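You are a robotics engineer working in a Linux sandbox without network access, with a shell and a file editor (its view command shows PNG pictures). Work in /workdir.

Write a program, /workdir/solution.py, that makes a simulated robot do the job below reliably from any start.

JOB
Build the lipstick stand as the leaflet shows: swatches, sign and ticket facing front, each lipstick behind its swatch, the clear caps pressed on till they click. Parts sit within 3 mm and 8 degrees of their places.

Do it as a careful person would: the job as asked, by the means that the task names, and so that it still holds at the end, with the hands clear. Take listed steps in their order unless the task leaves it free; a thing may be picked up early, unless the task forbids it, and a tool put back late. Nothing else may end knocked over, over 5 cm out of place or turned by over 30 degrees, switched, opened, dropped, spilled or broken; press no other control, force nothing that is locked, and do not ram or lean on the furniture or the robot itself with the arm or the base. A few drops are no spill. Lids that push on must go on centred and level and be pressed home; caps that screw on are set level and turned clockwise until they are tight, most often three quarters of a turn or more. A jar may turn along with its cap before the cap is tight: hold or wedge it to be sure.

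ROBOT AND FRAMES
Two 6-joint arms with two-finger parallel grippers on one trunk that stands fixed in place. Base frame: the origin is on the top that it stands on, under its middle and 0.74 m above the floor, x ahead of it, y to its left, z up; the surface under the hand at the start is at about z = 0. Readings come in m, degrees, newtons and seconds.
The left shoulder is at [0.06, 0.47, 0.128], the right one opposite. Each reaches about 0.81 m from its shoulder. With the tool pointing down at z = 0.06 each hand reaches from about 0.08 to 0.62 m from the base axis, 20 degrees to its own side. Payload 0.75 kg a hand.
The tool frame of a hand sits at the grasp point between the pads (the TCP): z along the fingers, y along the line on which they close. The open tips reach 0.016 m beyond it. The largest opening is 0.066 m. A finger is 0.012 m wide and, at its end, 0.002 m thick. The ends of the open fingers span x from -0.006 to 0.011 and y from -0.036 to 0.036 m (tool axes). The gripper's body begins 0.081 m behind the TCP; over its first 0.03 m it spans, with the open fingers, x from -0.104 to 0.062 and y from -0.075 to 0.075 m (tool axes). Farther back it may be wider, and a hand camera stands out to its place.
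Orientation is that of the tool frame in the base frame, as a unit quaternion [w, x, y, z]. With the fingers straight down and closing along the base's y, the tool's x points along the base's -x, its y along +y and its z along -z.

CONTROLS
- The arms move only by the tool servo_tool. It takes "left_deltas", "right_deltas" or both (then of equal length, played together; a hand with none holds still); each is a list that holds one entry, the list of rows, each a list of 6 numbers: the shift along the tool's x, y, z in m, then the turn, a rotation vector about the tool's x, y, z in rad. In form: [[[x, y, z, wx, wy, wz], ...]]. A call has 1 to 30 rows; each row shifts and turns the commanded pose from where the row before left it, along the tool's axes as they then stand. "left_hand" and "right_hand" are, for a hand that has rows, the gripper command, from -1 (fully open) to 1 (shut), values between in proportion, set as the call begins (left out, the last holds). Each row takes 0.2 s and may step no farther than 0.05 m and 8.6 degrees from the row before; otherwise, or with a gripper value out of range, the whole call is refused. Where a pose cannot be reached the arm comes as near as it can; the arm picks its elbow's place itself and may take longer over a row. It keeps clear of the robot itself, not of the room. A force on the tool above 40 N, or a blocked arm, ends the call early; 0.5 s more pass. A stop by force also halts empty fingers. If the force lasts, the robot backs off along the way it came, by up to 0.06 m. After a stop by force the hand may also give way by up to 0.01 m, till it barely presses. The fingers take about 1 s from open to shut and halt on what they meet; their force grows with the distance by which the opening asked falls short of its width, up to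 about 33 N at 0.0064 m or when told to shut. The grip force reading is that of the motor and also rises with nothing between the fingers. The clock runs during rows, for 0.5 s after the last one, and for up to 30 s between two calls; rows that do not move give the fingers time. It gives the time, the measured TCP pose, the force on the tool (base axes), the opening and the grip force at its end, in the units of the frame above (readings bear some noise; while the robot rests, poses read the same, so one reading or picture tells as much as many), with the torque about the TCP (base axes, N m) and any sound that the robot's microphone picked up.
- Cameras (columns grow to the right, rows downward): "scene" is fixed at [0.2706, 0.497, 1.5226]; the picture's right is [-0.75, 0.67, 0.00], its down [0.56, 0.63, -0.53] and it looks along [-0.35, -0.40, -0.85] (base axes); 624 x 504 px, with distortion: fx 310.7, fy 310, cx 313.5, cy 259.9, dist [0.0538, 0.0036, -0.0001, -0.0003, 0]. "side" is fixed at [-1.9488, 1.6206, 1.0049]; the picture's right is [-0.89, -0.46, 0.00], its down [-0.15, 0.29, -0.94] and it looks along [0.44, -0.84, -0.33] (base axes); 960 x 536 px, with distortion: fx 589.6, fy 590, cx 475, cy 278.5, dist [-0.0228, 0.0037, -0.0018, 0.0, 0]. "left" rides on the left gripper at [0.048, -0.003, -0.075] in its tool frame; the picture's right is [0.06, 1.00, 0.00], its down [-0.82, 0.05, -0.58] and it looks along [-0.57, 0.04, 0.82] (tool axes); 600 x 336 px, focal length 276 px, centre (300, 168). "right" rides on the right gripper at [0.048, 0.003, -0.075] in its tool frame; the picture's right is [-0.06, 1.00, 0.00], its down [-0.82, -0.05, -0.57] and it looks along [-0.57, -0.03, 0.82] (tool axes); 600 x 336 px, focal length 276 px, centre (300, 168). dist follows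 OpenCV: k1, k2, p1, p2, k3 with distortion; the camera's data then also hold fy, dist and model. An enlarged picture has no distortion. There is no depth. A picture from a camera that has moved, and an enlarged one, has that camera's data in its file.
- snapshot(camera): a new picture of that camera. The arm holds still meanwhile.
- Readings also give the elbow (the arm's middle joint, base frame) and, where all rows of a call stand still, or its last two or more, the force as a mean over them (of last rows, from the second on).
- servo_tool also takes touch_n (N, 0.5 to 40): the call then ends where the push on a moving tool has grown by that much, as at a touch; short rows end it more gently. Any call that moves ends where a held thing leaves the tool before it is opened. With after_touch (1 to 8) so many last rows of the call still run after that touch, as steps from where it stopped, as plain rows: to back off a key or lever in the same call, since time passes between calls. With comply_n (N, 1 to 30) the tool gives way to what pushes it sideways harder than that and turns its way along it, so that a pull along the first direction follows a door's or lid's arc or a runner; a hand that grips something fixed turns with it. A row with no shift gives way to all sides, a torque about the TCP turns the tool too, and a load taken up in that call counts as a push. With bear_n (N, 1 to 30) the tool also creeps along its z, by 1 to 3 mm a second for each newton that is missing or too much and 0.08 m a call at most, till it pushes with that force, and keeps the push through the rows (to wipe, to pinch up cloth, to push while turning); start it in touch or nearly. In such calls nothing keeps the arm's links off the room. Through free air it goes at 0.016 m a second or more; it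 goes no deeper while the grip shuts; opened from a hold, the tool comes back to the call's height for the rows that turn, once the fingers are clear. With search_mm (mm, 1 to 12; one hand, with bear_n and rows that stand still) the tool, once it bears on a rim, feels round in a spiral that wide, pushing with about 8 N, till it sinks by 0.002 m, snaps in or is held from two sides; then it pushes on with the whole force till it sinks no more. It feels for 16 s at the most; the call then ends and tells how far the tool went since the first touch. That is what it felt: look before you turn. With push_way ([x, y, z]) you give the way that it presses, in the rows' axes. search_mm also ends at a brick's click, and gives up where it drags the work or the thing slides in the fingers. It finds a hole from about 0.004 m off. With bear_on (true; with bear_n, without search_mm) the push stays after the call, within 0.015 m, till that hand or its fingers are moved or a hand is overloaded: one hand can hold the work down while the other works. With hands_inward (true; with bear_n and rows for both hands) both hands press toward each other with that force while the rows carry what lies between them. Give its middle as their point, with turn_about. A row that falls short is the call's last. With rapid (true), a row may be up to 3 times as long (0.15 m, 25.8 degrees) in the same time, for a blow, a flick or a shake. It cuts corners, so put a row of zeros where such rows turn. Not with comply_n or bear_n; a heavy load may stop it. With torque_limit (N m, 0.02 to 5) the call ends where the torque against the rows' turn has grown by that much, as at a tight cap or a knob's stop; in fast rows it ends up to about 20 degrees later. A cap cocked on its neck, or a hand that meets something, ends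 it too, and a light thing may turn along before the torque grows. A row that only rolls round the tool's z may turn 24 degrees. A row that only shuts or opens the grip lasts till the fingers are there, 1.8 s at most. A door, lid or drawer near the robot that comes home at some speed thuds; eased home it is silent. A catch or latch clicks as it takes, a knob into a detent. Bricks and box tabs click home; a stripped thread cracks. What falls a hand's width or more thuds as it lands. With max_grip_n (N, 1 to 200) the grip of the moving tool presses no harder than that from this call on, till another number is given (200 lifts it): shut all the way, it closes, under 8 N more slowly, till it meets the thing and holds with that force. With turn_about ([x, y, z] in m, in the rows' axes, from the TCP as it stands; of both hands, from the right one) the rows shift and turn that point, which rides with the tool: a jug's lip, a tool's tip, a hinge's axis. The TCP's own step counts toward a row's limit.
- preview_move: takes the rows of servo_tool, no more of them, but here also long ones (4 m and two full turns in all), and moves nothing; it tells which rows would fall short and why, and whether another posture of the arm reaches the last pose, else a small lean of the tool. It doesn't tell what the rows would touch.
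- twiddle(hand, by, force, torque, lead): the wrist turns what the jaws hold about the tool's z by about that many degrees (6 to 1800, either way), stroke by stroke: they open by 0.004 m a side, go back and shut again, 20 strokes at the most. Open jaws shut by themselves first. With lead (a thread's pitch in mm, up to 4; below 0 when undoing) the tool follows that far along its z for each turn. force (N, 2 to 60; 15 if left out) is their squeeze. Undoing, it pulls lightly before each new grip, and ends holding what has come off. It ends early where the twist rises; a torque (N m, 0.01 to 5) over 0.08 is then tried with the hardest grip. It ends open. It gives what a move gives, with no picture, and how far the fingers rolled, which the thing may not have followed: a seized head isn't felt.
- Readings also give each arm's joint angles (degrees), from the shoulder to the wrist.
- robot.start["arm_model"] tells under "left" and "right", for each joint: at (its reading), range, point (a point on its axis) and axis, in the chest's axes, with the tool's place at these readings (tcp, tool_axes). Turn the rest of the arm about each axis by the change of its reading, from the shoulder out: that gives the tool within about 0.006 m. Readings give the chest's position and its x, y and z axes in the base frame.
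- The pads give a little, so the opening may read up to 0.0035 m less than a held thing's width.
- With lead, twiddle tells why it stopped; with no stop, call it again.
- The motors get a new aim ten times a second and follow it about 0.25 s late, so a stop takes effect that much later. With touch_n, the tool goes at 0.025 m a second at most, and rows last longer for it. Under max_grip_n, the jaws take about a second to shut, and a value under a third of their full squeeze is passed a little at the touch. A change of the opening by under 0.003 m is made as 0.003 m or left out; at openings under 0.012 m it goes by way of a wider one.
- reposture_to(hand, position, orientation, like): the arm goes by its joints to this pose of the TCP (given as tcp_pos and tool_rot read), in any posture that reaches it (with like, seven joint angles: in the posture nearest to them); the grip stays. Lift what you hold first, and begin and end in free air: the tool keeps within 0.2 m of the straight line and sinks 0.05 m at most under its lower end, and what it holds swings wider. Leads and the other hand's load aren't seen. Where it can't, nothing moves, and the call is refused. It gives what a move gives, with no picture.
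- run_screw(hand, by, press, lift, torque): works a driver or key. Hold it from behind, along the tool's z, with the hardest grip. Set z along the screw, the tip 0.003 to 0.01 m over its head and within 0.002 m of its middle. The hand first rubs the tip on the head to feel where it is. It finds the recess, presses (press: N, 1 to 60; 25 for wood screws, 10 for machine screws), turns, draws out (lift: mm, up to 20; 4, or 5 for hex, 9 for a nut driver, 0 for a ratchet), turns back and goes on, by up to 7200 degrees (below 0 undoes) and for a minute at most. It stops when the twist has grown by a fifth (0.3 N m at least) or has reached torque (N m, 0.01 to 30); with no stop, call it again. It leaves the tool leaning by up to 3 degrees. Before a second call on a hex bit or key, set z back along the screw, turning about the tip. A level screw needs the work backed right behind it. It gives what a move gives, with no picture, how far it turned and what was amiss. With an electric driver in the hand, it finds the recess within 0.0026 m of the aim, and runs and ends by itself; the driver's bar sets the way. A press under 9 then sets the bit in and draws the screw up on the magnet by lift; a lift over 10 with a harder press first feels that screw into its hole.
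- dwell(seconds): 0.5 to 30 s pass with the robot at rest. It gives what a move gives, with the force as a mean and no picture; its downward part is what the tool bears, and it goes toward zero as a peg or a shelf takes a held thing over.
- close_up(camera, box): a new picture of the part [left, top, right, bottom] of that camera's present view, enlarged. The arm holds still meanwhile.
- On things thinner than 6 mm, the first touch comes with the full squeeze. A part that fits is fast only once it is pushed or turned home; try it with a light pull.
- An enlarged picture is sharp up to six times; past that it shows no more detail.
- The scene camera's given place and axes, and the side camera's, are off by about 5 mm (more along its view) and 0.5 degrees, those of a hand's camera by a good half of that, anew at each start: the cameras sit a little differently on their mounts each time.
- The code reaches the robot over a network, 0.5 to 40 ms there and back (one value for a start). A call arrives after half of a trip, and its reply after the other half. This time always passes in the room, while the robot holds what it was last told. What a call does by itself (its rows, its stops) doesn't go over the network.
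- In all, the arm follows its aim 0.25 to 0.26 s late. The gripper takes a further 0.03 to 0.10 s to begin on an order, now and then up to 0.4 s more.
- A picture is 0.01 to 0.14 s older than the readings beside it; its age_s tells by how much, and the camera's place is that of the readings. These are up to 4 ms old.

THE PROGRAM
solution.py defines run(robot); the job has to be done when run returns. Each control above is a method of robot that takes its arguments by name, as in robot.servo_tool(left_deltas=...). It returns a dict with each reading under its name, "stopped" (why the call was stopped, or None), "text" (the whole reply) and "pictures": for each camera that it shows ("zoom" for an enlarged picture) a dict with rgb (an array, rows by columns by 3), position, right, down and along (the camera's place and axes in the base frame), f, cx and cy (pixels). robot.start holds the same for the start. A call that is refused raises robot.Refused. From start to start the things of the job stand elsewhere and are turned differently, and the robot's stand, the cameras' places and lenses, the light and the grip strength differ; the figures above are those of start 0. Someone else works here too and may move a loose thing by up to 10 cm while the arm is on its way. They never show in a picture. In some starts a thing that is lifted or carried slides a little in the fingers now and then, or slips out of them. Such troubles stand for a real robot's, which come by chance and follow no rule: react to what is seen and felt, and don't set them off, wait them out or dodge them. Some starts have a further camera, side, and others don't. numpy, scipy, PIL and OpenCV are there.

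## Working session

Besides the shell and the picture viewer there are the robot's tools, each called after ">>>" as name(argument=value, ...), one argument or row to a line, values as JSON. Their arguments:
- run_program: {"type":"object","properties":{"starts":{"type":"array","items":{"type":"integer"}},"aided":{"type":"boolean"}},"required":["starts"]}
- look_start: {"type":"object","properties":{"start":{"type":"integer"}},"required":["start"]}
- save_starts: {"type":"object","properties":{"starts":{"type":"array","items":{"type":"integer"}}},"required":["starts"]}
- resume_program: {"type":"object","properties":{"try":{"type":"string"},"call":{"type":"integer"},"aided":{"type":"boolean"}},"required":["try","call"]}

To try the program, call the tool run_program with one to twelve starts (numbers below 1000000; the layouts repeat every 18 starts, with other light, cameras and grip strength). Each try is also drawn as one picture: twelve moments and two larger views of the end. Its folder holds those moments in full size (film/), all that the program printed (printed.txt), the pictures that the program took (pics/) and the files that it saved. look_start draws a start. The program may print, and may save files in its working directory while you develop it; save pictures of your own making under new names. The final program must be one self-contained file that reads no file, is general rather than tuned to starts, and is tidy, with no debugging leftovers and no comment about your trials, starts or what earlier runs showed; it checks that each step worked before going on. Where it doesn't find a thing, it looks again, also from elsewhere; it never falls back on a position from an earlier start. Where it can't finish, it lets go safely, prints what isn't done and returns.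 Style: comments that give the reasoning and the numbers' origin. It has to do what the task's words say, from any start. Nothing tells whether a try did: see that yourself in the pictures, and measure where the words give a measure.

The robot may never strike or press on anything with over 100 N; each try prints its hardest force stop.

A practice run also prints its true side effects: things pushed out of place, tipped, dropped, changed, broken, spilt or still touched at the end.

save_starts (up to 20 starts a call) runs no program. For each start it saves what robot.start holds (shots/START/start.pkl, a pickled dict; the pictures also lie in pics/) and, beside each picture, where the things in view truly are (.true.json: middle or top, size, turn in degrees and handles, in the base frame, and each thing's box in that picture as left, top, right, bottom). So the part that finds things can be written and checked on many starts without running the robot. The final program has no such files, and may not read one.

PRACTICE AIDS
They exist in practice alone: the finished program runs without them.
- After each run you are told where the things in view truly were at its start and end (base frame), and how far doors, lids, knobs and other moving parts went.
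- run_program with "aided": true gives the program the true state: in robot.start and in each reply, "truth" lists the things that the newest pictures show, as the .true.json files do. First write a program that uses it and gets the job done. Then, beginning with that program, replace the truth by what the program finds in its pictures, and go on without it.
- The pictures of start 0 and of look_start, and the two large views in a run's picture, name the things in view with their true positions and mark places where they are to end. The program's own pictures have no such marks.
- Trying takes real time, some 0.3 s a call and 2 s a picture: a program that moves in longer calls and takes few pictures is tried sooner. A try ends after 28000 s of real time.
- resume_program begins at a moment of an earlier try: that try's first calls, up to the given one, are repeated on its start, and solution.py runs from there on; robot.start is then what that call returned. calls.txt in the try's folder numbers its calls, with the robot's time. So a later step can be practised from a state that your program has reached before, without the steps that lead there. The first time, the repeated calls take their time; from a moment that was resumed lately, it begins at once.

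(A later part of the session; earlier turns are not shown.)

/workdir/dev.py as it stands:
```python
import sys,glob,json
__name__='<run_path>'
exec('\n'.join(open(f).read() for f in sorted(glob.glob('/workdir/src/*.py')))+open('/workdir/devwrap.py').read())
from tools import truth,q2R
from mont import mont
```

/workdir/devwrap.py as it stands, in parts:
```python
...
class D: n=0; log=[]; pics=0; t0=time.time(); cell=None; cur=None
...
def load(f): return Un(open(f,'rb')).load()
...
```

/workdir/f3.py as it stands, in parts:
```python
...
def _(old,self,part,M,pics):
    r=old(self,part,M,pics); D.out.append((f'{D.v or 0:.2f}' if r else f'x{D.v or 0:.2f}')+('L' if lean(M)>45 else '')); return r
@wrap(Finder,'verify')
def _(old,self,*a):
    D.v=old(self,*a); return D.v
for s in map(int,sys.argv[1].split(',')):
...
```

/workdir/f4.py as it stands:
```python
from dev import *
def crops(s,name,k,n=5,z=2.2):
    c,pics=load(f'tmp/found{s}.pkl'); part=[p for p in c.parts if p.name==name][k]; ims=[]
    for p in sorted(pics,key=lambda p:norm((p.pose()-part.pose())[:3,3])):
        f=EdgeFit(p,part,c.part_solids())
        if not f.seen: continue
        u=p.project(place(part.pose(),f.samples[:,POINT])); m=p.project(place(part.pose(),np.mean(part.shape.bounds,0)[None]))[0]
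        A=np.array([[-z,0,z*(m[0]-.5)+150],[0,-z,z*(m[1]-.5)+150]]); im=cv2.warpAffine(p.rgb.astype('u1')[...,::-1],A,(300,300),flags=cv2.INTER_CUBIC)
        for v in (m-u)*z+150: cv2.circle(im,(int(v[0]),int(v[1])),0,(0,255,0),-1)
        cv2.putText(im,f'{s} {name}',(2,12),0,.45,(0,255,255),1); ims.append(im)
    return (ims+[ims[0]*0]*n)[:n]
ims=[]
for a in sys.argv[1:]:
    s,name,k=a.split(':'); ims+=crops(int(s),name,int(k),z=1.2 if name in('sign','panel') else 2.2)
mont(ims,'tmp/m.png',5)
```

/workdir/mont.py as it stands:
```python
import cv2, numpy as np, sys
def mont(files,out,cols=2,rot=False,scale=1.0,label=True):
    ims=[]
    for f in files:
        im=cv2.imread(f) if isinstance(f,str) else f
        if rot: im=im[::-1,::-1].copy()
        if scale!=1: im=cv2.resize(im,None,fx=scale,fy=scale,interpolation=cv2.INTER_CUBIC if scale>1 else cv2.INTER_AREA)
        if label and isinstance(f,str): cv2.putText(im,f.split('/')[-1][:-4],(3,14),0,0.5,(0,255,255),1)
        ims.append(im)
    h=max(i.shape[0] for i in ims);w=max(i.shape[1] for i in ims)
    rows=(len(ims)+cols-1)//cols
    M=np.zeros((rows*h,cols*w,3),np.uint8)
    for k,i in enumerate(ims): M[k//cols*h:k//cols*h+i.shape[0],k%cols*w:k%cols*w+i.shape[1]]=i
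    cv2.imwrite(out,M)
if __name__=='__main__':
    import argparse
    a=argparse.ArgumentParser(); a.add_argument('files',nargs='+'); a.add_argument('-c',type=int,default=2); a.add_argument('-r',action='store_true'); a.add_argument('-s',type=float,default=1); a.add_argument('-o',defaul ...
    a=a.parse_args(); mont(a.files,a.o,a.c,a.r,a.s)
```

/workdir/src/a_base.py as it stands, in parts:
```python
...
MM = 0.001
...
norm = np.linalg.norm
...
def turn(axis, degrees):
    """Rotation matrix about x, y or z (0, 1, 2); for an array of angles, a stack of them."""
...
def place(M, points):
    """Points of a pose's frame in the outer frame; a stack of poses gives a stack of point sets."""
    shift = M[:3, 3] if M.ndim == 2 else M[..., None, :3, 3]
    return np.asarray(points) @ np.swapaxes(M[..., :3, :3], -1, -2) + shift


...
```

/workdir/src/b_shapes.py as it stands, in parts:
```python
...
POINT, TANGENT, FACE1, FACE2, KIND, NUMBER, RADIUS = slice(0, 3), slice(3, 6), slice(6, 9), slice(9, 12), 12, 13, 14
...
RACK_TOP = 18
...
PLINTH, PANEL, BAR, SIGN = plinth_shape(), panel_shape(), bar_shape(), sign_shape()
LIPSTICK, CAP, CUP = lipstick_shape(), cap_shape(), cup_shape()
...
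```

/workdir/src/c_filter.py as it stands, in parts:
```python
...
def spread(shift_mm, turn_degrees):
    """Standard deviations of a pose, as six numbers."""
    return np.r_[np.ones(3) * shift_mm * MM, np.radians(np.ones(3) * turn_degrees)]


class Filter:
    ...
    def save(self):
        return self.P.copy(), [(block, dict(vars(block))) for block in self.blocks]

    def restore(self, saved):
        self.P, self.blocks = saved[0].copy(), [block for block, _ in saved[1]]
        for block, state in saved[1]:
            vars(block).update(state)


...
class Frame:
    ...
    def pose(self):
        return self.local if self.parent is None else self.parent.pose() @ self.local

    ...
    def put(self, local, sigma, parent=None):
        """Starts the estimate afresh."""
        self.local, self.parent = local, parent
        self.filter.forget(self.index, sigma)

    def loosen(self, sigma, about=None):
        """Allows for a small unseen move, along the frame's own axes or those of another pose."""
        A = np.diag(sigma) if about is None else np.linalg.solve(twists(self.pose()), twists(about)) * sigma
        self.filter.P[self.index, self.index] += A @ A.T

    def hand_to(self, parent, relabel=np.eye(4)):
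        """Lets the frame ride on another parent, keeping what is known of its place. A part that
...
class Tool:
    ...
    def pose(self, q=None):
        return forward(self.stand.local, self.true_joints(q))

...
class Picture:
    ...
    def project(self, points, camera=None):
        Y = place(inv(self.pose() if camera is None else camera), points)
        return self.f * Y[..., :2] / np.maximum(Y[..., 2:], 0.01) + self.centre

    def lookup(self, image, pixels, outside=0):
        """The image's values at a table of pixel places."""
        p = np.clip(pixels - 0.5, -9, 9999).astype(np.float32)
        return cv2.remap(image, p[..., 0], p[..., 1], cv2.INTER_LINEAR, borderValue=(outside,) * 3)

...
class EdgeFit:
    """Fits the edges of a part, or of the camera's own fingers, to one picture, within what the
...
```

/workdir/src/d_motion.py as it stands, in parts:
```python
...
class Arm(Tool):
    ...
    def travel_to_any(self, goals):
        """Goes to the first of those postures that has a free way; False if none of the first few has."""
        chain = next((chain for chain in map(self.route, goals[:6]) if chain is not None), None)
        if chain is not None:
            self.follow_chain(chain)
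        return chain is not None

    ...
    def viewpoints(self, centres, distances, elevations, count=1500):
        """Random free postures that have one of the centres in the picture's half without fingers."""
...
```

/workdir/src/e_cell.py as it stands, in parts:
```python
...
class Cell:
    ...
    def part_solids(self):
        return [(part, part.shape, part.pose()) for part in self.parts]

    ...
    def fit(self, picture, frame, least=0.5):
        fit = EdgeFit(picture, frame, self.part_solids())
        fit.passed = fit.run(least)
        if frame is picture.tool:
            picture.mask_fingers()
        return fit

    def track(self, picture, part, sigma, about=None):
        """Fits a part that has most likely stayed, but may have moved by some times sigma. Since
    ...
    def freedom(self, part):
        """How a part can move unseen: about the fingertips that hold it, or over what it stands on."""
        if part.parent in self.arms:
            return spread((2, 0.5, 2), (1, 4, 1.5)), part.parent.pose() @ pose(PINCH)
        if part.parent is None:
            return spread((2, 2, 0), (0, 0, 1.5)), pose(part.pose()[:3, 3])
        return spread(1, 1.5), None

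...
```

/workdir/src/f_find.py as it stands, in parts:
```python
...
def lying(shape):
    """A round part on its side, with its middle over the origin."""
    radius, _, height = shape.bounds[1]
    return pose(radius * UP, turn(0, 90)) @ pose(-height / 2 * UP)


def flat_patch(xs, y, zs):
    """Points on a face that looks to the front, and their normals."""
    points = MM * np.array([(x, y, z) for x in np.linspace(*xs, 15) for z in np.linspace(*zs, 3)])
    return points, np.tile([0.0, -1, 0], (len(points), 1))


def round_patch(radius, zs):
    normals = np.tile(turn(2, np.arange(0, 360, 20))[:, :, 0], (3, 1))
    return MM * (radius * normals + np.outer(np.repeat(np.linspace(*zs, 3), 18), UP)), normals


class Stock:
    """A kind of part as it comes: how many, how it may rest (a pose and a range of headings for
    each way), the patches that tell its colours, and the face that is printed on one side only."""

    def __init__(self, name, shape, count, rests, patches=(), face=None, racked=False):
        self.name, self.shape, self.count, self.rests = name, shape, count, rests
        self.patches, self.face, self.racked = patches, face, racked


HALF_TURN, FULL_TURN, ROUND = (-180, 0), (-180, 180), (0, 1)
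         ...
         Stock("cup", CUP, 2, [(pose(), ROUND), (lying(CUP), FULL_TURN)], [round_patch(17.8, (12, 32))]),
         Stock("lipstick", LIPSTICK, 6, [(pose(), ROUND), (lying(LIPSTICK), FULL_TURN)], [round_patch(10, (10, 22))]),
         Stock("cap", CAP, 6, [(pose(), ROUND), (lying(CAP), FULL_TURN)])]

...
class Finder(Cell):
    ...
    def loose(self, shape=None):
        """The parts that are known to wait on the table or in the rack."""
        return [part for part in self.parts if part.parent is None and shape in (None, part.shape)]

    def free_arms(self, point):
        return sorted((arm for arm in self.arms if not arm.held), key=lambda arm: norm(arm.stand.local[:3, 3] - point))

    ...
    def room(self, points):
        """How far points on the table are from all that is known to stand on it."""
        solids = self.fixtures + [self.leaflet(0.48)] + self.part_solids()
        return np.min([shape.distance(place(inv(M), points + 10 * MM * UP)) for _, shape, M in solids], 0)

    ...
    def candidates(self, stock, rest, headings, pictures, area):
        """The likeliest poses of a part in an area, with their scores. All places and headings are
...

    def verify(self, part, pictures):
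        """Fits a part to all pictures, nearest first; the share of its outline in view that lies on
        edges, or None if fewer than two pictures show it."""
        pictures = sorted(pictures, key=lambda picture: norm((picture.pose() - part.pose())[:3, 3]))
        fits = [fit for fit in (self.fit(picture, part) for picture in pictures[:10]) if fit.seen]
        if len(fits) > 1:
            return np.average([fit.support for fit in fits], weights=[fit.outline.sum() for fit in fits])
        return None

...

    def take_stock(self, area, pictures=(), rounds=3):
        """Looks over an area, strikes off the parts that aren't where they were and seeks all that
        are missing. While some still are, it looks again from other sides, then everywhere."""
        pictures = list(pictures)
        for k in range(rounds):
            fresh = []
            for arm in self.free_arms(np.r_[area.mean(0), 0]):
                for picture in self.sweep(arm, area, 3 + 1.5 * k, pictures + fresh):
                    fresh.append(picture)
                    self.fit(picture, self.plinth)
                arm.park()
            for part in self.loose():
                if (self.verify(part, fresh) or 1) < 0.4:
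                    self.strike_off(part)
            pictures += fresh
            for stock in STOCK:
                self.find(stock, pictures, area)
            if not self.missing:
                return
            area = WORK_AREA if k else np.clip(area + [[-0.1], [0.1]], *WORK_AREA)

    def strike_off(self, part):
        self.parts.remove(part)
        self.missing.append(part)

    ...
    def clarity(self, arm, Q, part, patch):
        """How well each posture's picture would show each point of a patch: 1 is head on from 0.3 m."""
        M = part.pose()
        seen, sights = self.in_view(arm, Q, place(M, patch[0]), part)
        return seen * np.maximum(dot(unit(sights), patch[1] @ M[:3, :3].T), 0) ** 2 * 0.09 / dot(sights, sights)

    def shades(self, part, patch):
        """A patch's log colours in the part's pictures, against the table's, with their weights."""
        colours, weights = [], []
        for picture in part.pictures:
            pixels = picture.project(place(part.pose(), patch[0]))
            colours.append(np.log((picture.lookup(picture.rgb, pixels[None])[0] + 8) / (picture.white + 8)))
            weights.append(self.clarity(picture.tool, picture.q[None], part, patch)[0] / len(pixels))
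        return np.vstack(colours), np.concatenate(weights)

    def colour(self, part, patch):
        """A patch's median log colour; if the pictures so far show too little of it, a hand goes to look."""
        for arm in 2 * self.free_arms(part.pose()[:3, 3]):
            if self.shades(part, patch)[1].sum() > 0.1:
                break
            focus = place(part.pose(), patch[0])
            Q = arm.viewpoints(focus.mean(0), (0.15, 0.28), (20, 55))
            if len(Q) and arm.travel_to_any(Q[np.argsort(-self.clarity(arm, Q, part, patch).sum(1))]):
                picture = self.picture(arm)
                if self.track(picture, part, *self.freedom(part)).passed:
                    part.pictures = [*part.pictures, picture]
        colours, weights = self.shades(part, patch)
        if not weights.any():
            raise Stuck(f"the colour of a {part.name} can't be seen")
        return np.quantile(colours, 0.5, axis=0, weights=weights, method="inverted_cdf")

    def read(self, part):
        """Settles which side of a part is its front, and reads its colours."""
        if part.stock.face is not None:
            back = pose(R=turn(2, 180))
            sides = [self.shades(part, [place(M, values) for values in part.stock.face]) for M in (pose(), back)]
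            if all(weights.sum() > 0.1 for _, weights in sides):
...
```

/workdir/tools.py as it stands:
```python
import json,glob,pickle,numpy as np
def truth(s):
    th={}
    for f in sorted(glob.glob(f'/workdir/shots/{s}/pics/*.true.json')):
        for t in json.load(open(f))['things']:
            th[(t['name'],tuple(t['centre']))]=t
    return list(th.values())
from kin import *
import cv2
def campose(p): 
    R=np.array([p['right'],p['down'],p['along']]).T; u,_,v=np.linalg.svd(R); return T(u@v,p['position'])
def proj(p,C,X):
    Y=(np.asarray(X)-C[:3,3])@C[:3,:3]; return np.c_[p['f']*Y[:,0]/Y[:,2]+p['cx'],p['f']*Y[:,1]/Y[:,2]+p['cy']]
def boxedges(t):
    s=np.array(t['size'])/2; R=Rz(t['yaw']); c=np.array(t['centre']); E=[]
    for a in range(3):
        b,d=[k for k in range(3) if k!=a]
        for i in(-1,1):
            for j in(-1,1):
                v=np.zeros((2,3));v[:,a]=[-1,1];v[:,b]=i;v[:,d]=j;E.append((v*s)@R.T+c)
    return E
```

View /workdir/tmp/m.png

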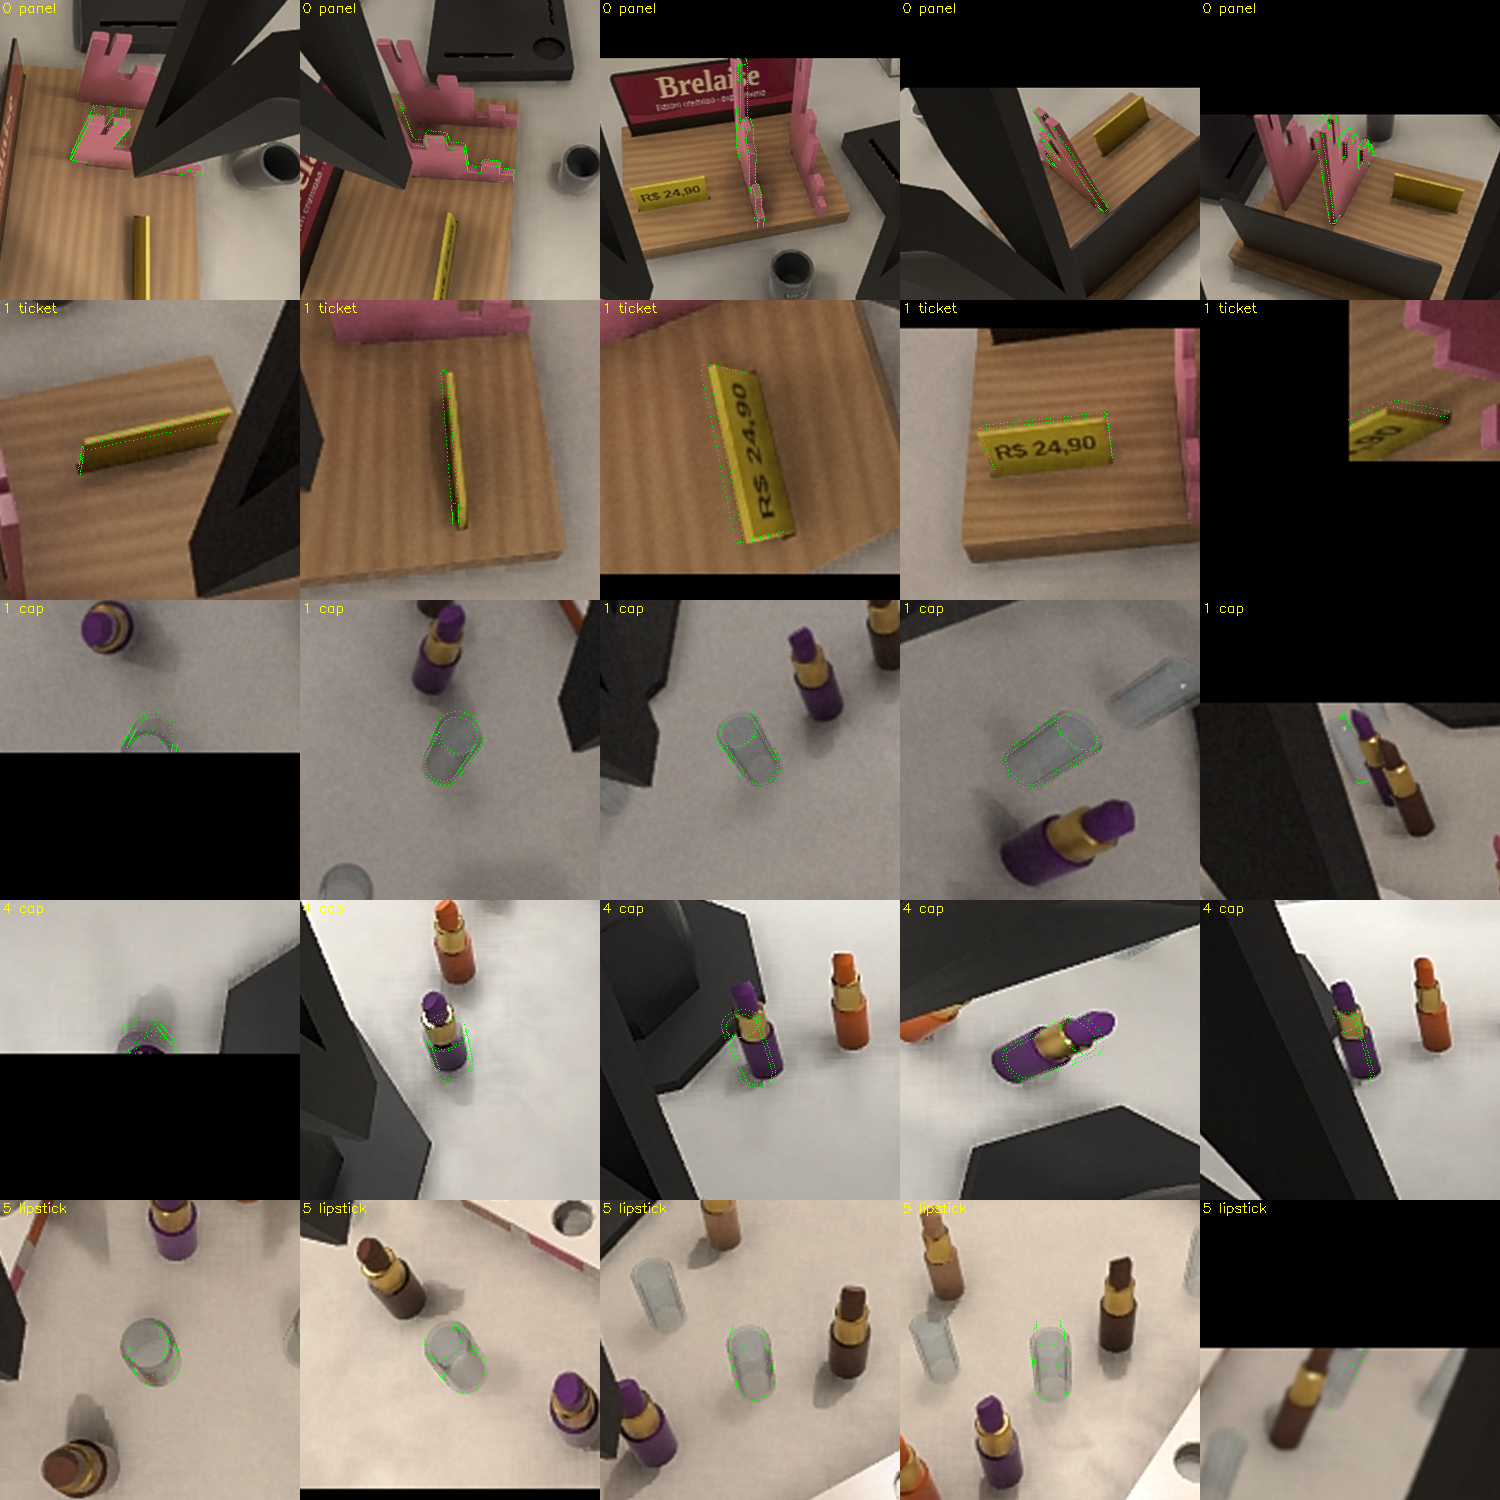

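```bash
cd /workdir
cat > f5.py <<'E'
from dev import *
for s in range(6):
    c,pics=load(f'tmp/found{s}.pkl')
    def med(p,patch):
        col,w=c.shades(p,patch); return (np.quantile(col,.5,axis=0,weights=w,method='inverted_cdf') if w.any() else np.zeros(3)),w.sum()
    print(s)
    for name in ('lipstick','cap','cup','bar'):
        o=[]
        for p in c.parts:
            if p.name==name:
                for patch in p.stock.patches or [round_patch(10,(10,22))]:
                    m,w=med(p,patch); o.append(f'{m[0]:.1f},{m[1]:.1f},{m[2]:.1f}/{w:.2f}')
        print(' ',name,' '.join(o))
    o=[]
    for p in c.parts:
        if p.stock.face is not None:
            sides=[c.shades(p,[place(M,v) for v in p.stock.face]) for M in (pose(),pose(R=turn(2,180)))]
            o.append(p.name+' '+' '.join(f'{np.cov(a.T,aweights=w).trace() if w.any() else 0:.3f}/{w.sum():.2f}' for a,w in sides))
    print(' ',o)
E
python f5.py
```

```text
0
  lipstick -0.4,-1.0,-1.5/0.14 -1.1,-1.3,-1.4/0.50 -0.6,-0.8,-1.0/0.43 -0.4,-1.0,-0.8/0.47 -1.1,-1.5,-1.0/0.33 -0.6,-1.5,-1.5/0.21
  cap -0.3,-0.2,-0.2/0.52 -0.2,-0.2,-0.2/0.34 -0.3,-0.2,-0.2/0.34 -0.2,-0.2,-0.2/0.29 -0.2,-0.2,-0.2/0.25 -0.3,-0.3,-0.3/0.22
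  cup -0.9,-0.9,-0.8/0.44 -0.3,-0.3,-0.4/0.12
  bar -0.6,-0.8,-1.0/0.40 -0.4,-0.7,-0.6/0.14 -0.3,-0.7,-0.8/0.12 -0.6,-1.5,-1.5/0.49 -1.1,-1.5,-1.0/0.46 -1.1,-1.3,-1.4/0.26
  ['bar 0.136/0.22 0.026/0.30', 'bar 0.557/0.38 0.015/0.03', 'sign 0.487/0.74 0.019/0.49', 'ticket 0.345/0.58 0.065/0.64']
1
  lipstick -0.4,-0.9,-1.3/0.15 -0.5,-1.1,-0.8/0.54 -1.1,-1.4,-1.0/0.26 -0.5,-1.5,-1.4/0.54 -1.1,-1.4,-1.4/0.36 -0.5,-0.7,-0.8/0.52
  cap -0.2,-0.2,-0.2/0.58 -0.3,-0.2,-0.2/0.22 -0.2,-0.2,-0.2/0.38 -0.2,-0.2,-0.2/0.46 -0.2,-0.1,-0.1/0.43 -0.2,-0.2,-0.1/0.20
  cup -0.9,-0.9,-0.9/0.30 -0.4,-0.4,-0.4/0.55
  bar -0.6,-0.8,-0.9/0.23 -0.5,-1.0,-0.8/0.18 -0.5,-1.1,-1.5/0.15 -0.7,-1.5,-1.5/0.37 -1.0,-1.2,-1.0/0.17 -1.0,-1.1,-1.1/0.03
  ['bar 0.165/0.17 0.035/0.12', 'bar 0.535/0.21 0.028/0.01', 'sign 0.625/0.02 0.026/0.06', 'ticket 0.366/0.57 0.029/0.13']
2
  lipstick -0.3,-0.9,-1.4/0.28 -0.5,-0.7,-0.8/0.33 -0.4,-1.0,-0.7/0.68 -1.0,-1.3,-0.8/0.26 -0.7,-1.6,-1.5/0.52 -1.1,-1.3,-1.4/0.41
  cap -0.2,-0.2,-0.1/0.38 -0.2,-0.2,-0.2/0.22 -0.2,-0.2,-0.1/0.43 -0.2,-0.2,-0.1/0.38 -0.2,-0.2,-0.2/0.27 -0.3,-0.2,-0.2/0.27
  cup -0.9,-0.9,-0.9/0.32 -0.5,-0.5,-0.5/0.63
  bar -0.5,-0.7,-0.9/0.55 -0.5,-0.9,-0.7/0.15 -0.4,-0.8,-0.9/0.13 -0.6,-1.5,-1.5/0.72 -1.0,-1.2,-0.9/0.18 -1.1,-1.2,-1.2/0.18
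  ['bar 0.107/0.27 0.034/0.13', 'bar 0.602/0.41 0.012/0.03', 'sign 0.585/0.82 0.025/0.20', 'ticket 0.435/0.65 0.028/0.21']
3
  lipstick -0.3,-0.9,-1.5/0.25 -1.0,-1.4,-0.9/0.57 -0.3,-0.9,-0.7/0.45 -1.1,-1.3,-1.4/0.53 -0.5,-1.5,-1.4/0.52 -0.5,-0.7,-0.9/0.37
  cap -0.2,-0.2,-0.1/0.28 -0.2,-0.2,-0.2/0.51 -0.2,-0.2,-0.1/0.47 -0.2,-0.2,-0.2/0.59 -0.2,-0.2,-0.2/0.50 -0.3,-0.5,-0.8/0.45
  cup -0.8,-0.8,-0.8/0.30 -0.3,-0.3,-0.3/0.44
  bar -0.5,-0.7,-0.9/0.49 -0.4,-0.9,-0.7/0.41 -0.3,-0.9,-1.2/0.34 -0.6,-1.5,-1.5/0.52 -1.1,-1.4,-1.0/0.46 -1.1,-1.3,-1.4/0.35
  ['bar 0.187/0.40 0.010/0.20', 'bar 0.551/0.44 0.004/0.02', 'sign 0.430/0.47 0.043/0.19', 'ticket 0.109/0.39 0.012/0.23']
4
  lipstick -0.3,-0.3,-0.3/0.06 -1.0,-1.3,-1.4/0.58 -0.4,-1.0,-0.8/0.50 -0.6,-1.4,-1.4/0.47 -0.5,-0.7,-0.9/0.30 -0.5,-1.0,-1.5/0.22
  cap -0.2,-0.2,-0.2/0.40 -0.1,-0.1,-0.0/0.32 -0.2,-0.2,-0.1/0.51 -0.2,-0.2,-0.2/0.59 -0.2,-0.2,-0.2/0.44 -1.0,-1.4,-0.9/0.25
  cup -0.9,-0.9,-0.9/0.43 -0.4,-0.4,-0.4/0.55
  bar -0.6,-0.8,-1.0/0.66 -0.4,-1.0,-0.7/0.38 -0.4,-1.0,-1.5/0.31 -0.7,-1.6,-1.6/0.47 -1.1,-1.4,-0.9/0.23 -1.1,-1.4,-1.5/0.28
  ['bar 0.200/0.45 0.013/0.21', 'bar 0.693/0.33 0.016/0.04', 'sign 0.375/0.48 0.046/0.24', 'ticket 0.143/0.34 0.023/0.37']
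5
  lipstick -0.4,-1.0,-0.7/0.50 -0.9,-1.3,-0.8/0.25 -1.0,-1.3,-1.4/0.50 -0.5,-1.4,-1.4/0.55 -0.5,-0.7,-0.8/0.29 -0.3,-0.2,-0.2/0.34
  cap -0.2,-0.2,-0.2/0.36 -0.2,-0.2,-0.2/0.59 -0.2,-0.2,-0.2/0.28 -0.4,-0.3,-0.3/0.24 -0.3,-0.2,-0.2/0.26 -0.3,-0.9,-1.4/0.21
  cup -0.9,-0.9,-0.9/0.44 -0.4,-0.4,-0.4/0.38
  bar -0.6,-1.5,-1.5/0.57 -1.1,-1.4,-0.9/0.52 -1.2,-1.4,-1.5/0.37 -0.5,-0.7,-0.9/0.40 -0.5,-0.9,-0.8/0.11 -0.5,-1.1,-1.4/0.34
  ['bar 0.576/0.50 0.000/0.00', 'bar 0.223/0.31 0.013/0.04', 'sign 0.414/0.91 0.023/0.34', 'ticket 0.142/0.68 0.016/0.63']
```

```bash
cd /workdir && python - <<'E'
s=open('src/f_find.py').read()
s=s.replace('''    each way), the patches that tell its colours, and the face that is printed on one side only."""

    def __init__(self, name, shape, count, rests, patches=(), face=None, racked=False):
        self.name, self.shape, self.count, self.rests = name, shape, count, rests
        self.patches, self.face, self.racked = patches, face, racked
''','''    each way), the patches that tell its colours, the range of their tint (how far their log colour
    is from the table's), and the face that is printed on one side only."""

    def __init__(self, name, shape, count, rests, patches=(), tint=None, face=None, racked=False):
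        self.name, self.shape, self.count, self.rests = name, shape, count, rests
        self.patches, self.tint, self.face, self.racked = patches, tint, face, racked
''')
s=s.replace('''         Stock("lipstick", LIPSTICK, 6, [(pose(), ROUND), (lying(LIPSTICK), FULL_TURN)], [round_patch(10, (10, 22))]),
         Stock("cap", CAP, 6, [(pose(), ROUND), (lying(CAP), FULL_TURN)])]''','''         # These two have much the same outline, but the palest lipstick's tint is 1.2 and a cap's 0.4.
         Stock("lipstick", LIPSTICK, 6, [(pose(), ROUND), (lying(LIPSTICK), FULL_TURN)],
               [round_patch(10, (10, 22))], tint=(0.8, 9)),
         Stock("cap", CAP, 6, [(pose(), ROUND), (lying(CAP), FULL_TURN)], [round_patch(10, (10, 30))], tint=(0, 0.8))]''')
old=s[s.index('    def verify(self'):s.index('    def take_stock(')]
new='''    def showing(self, part, pictures):
        """The pictures that show a part, those with most of its outline first."""
        amounts = [EdgeFit(picture, part, self.part_solids()).outline.sum() / norm((picture.pose() - part.pose())[:3, 3])
                   for picture in pictures]
        return [pictures[k] for k in np.argsort(amounts)[::-1][:8] if amounts[k] > 50]

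    def verify(self, part, pictures):
        """Fits a part to the pictures in turn; the share of its outline in view that lies on edges."""
        fits = [self.fit(picture, part) for picture in pictures]
        return np.average([fit.support for fit in fits], weights=[fit.outline.sum() + 1 for fit in fits])

    def find(self, stock, pictures, area):
        """Looks in the pictures for the missing parts of a kind."""
        for rest, headings in stock.rests:
            wanted = [part for part in self.missing if part.stock is stock]
            for score, M in self.candidates(stock, rest, headings, pictures, area) if wanted else ():
                middle = place(M, np.mean(stock.shape.bounds, 0)[None]) * [1, 1, 0]
                if wanted and score > 0.17 and self.room(middle) > 5 * MM and self.try_at(wanted[0], M, pictures):
                    self.missing.remove(wanted.pop(0))

    def try_at(self, part, M, pictures):
        """Takes a part as found at a pose if two or more pictures bear that out. The first fit may
        lock on to the wrong one of two like edges, so a middling result is tried in other orders."""
        stock, before = part.stock, self.filter.save()
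        part.put(M, spread(stock.racked, 1.5 * stock.racked))  # what is racked leans a little
        part.loosen(spread((3, 3, 0.05), (0.02, 0.02, 1.5)) * (4 if part is self.plinth else 1), pose(M[:3, 3]))
        part.sunk = RACK_TOP * MM if stock.racked else -1.0
        part.pictures = pictures = self.showing(part, pictures)
        start, best = self.filter.save(), (0.55, before)
        if len(pictures) > 1 and (not stock.tint or stock.tint[0] < norm(self.colour(part, 0)) < stock.tint[1]):
            self.parts.append(part)
            for first in range(min(len(pictures), 3)):
                self.filter.restore(start)
                support = self.verify(part, pictures[first:] + pictures[:first])
                best = max(best, (support, self.filter.save()), key=lambda result: result[0])
                if not 0.4 < support < 0.85:
                    break
            if best[1] is before:
                self.parts.remove(part)
        self.filter.restore(best[1])
        return part in self.parts

'''
s=s.replace(old,new)
s=s.replace('''                if (self.verify(part, fresh) or 1) < 0.4:
                    self.strike_off(part)''','''                views = self.showing(part, fresh)
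                if len(views) > 1 and self.verify(part, views) < 0.4:
                    self.strike_off(part)''')
old=s[s.index('    def shades(self'):]
new='''    def shades(self, part, patch):
        """A patch's log colours in the part's pictures, against the table's; their weights; and how
        much the pictures show of it, in the units of clarity."""
        points, pictures = place(part.pose(), patch[0]), part.pictures
        colours = [(p.lookup(p.rgb, p.project(points)[None])[0] + 8) / (p.white + 8) for p in pictures]
        weights = np.vstack([self.clarity(p.tool, p.q[None], part, patch) for p in pictures]) + 1e-9
        return np.log(np.vstack(colours)), weights.ravel(), weights.max(1).sum()

    def colour(self, part, number):
        colours, weights, _ = self.shades(part, part.stock.patches[number])
        return np.quantile(colours, 0.5, axis=0, weights=weights, method="inverted_cdf")

    def read(self, part):
        """Settles which side of a part is its front, and reads its colours. Where the pictures so
        far show too little of a patch, a hand goes to look at it."""
        if part.stock.face is not None:
            back = pose(R=turn(2, 180))
            sides = [self.shades(part, [place(M, values) for values in part.stock.face]) for M in (pose(), back)]
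            near, far = (np.cov(colours.T, aweights=weights).trace() for colours, weights, _ in sides)
            if min(shown for _, _, shown in sides) > 0.2 and far > 4 * near:  # print varies; a blank face doesn't
                part.hand_to(None, back)
        for patch, arm in itertools.product(part.stock.patches, self.free_arms(part.pose()[:3, 3])):
            if self.shades(part, patch)[2] < 0.5:
                Q = arm.viewpoints(place(part.pose(), patch[0]).mean(0), (0.17, 0.28), (25, 55))
                if len(Q) and arm.travel_to_any(Q[np.argsort(-self.clarity(arm, Q, part, patch).sum(1))]):
                    picture = self.picture(arm)
                    if self.track(picture, part, *self.freedom(part)).passed:
                        part.pictures = [*part.pictures, picture]
        part.colours = np.array([self.colour(part, k) for k in range(len(part.stock.patches))])
'''
s=s.replace(old,new)
open('src/f_find.py','w').write(s)
s=open('f3.py').read()
s=s.replace("r=old(self,part,M,pics); D.out.append((f'{D.v or 0:.2f}' if r else f'x{D.v or 0:.2f}')","D.vs=[]; r=old(self,part,M,pics); D.out.append(('' if r else 'x')+'/'.join(f'{v:.2f}'[1:] for v in D.vs)")
s=s.replace("D.v=old(self,*a); return","D.v=old(self,*a); D.vs.append(D.v); return")
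open('f3.py','w').write(s)
E
(python f3.py 0,1,2 > tmp/a.txt 2>&1 &  python f3.py 3,4,5 > tmp/b.txt 2>&1; wait); cat tmp/a.txt tmp/b.txt | grep -v "plinth 0s"; python f4.py 0:sign:0 2:sign:0 4:sign:0
```

```text
0 plinth ['.93'] 0.92
   bar 8s .83/.83/.83 .87 | 3.4 3.8
   panel 13s .93 .92 | 5.2 5.7
   sign 8s .67/.56/.57 | 5.5
   ticket 9s .96 | (0.28,0.34)
   cup 4s .85/.86 .92 | 4.8 5.5
   lipstick 5s .92 .97 .93 .97 .97 .97 | 4.1 4.1 3.6 5.2 4.2 4.6
   cap 9s .75/.75/.74 .72/.76/.79 .74/.71/.73 .75/.73/.73 .67/.75/.77 .70/.77/.79 | (0.20,-0.13) (0.12,-0.24) (0.09,-0.34) (0.14,-0.18) (0.05,-0.26) (0.02,-0.15)
1 plinth ['.94'] 0.98
   bar 6s .89 .87 | 2.8 3.2
   panel 17s .95 .96 | 3.3 2.9
   sign 7s .81/.74/.46 | 4.6
   ticket 9s .98 | 4.2
   cup 4s .85 .87 | 4.0 2.6
   lipstick 4s .96 .97 .92 .97 .96 .98 | 4.8 1.3 3.7 3.0 1.6 2.2
   cap 7s .79/.78/.76 .68/.71/.69 .70/.67/.72 .73/.70/.71 .80/.80/.82 .73/.76/.73 | (0.21,-0.22) (0.25,-0.43) (0.08,-0.30) (0.12,-0.29) 2.2 (0.19,-0.49)
2 plinth ['.95'] 0.86
   bar 11s .89 .91 | 2.3 2.5
   panel 16s .90 .97 | 5.0 4.7
   sign 8s .60/.67/.72 | 6.7
   ticket 8s .97 | 5.4
   cup 3s .85/.84/.77 .90 | 4.9 4.1
   lipstick 4s .95 .95 .98 .93 .95 .97 | 1.3 2.1 3.6 1.7 2.5 2.1
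   cap 6s .80/.83/.83 .79/.78/.75 .78/.78/.80 .74/.71/.75 .85 .73/.82/.82 | (0.23,-0.36) 1.4 (0.23,-0.24) (0.17,-0.21) (0.08,-0.26) (0.12,-0.36)
3 plinth ['.00'] 0.95
   bar 8s .85 .91 | 7.4 7.6
   panel 13s .92 .96 | 6.7 6.4
   sign 8s .57/.58/.74 | 5.7
   ticket 8s .98 | 6.3
   cup 4s .87 .84/.85/.82 | 6.0 6.9
   lipstick 4s .95 .98 .98 .97 .97 .97 | 6.9 7.4 6.8 7.0 6.7 6.7
   cap 23s .70/.79/.81 .71/.74/.76 .74/.78/.80 .73/.71/.72 .75/.75/.73 x.36 x x.34 x.31 x.25 .76/.75/.76L | (0.10,-0.33) (0.23,-0.17) (0.22,-0.31) (0.23,-0.22) 7.6 (0.19,-0.36)
4 plinth ['.97'] 0.97
   bar 7s .90 .89 | 1.5 1.4
   panel 15s .82/.90 .94 | 1.0 0.9
   sign 7s .64/.66/.59 | 1.1
   ticket 10s .98 | 1.1
   cup 4s .81/.83/.77 .82/.83/.83 | 0.8 1.3
   lipstick 3s x .96 .99 .98 .99 .99 x .95 | 1.2 1.3 1.1 0.8 0.4 0.7
   cap 5s .81/.78/.78 .83/.85/.79 .79/.78/.73 .81/.79/.74 .83/.82/.78 .81/.78/.79 | (0.25,-0.29) (0.28,-0.42) (0.10,-0.14) (0.19,-0.18) 1.3 (0.23,-0.23)
5 plinth ['.91'] 0.90
   bar 10s .86 .85/.85/.85 | 7.2 6.1
   panel 15s .92 .93 | 6.5 6.4
   sign 7s .62/.54/.58 | 6.6
   ticket 8s .94 | 6.5
   cup 3s .81/.79/.77 .81/.80/.80 | 5.0 5.6
   lipstick 5s .97 .93 .96 .94 .98 x .96 | 6.0 5.8 5.4 6.8 4.8 5.9
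   cap 4s .79/.80/.78 .85 .76/.76/.73 .87 .78/.77/.78 .80/.77/.80 | (0.26,-0.34) (0.11,-0.15) (0.27,-0.22) 4.9 (0.32,-0.49) (0.21,-0.38)
```

View /workdir/tmp/m.png

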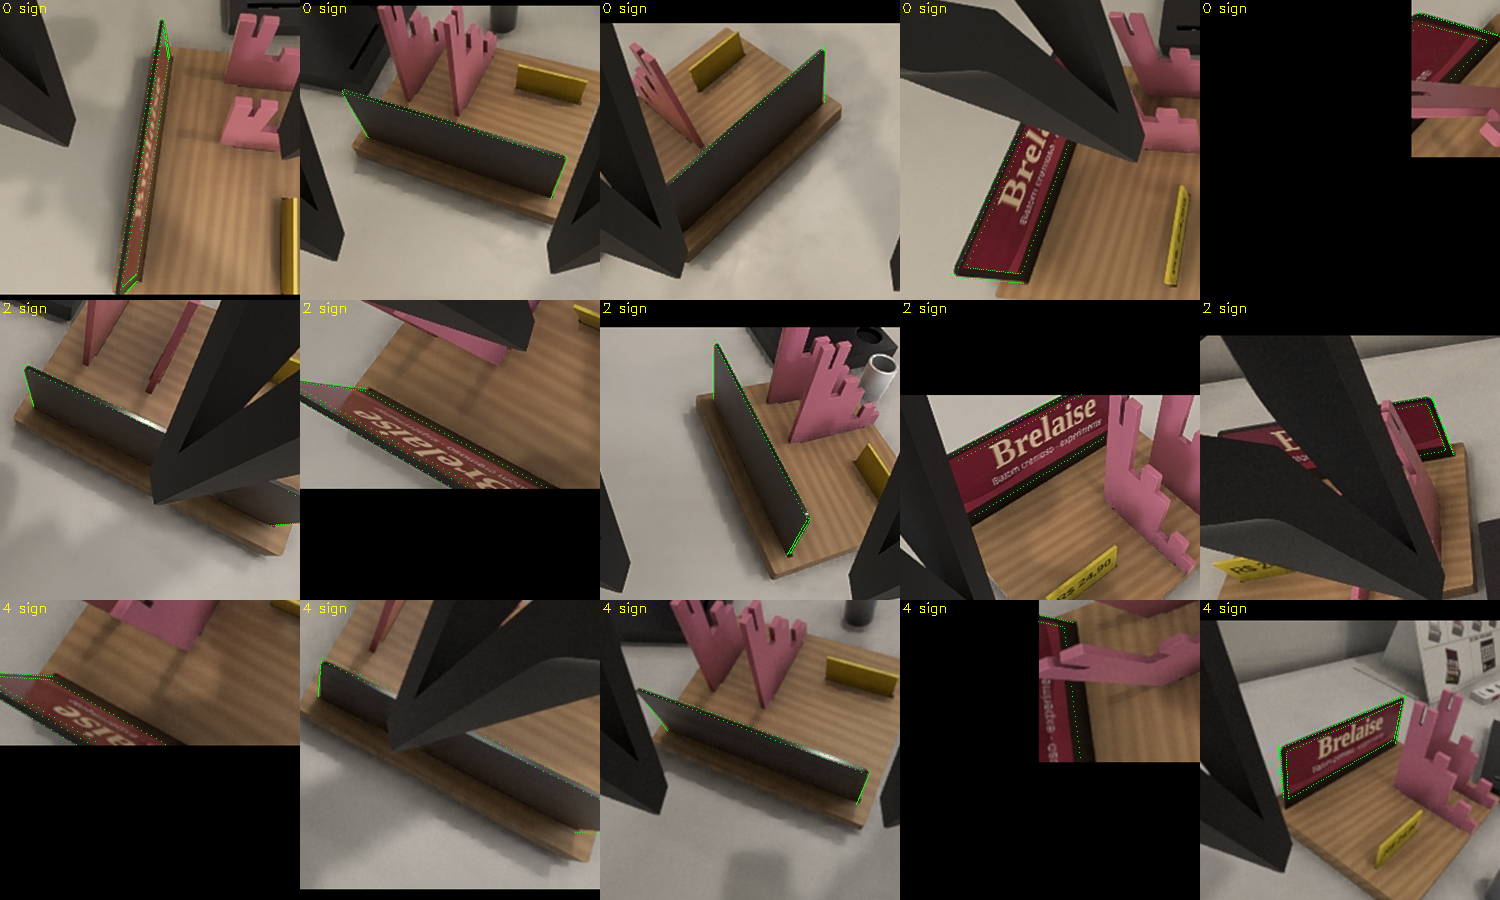

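```bash
cd /workdir && cat > f6.py <<'E'
from dev import *
import b_dummy if False else None
E
cat > f6.py <<'E'
from dev import *
SIGN.edges=SIGN.edges[norm(SIGN.edges[:,FACE2],axis=1)>0]
ims=[]
for s in range(6):
    c,pics=load(f'tmp/found{s}.pkl'); part=c.loose(SIGN)[0]
    patch=flat_patch((-98,98),-1.5,(20,83))
    p=max(pics,key=lambda p:c.clarity(p.tool,p.q[None],part,patch).mean())
    part.loosen(spread(1,1)); f=c.fit(p,part)
    X,Z=np.meshgrid(np.arange(-.11,.11,.0003),np.arange(.095,.005,-.0003))
    im=(255*(p.lookup(p.rgb,p.project(place(part.pose(),np.stack([X,0*X-.0015,Z],-1).reshape(-1,3))).reshape(*X.shape,2))/255)**.6).astype('u1')[...,::-1].copy()
    for z in (20,30,80,85): im[int((95-z)/.3),::6]=(0,255,0)
    for x in (-100,-95,95,100): im[::6,int((x+110)/.3)]=(0,255,0)
    ims.append(im)
mont(ims,'tmp/m.png',2)
E
python f6.py
```

```text
(no output)
```

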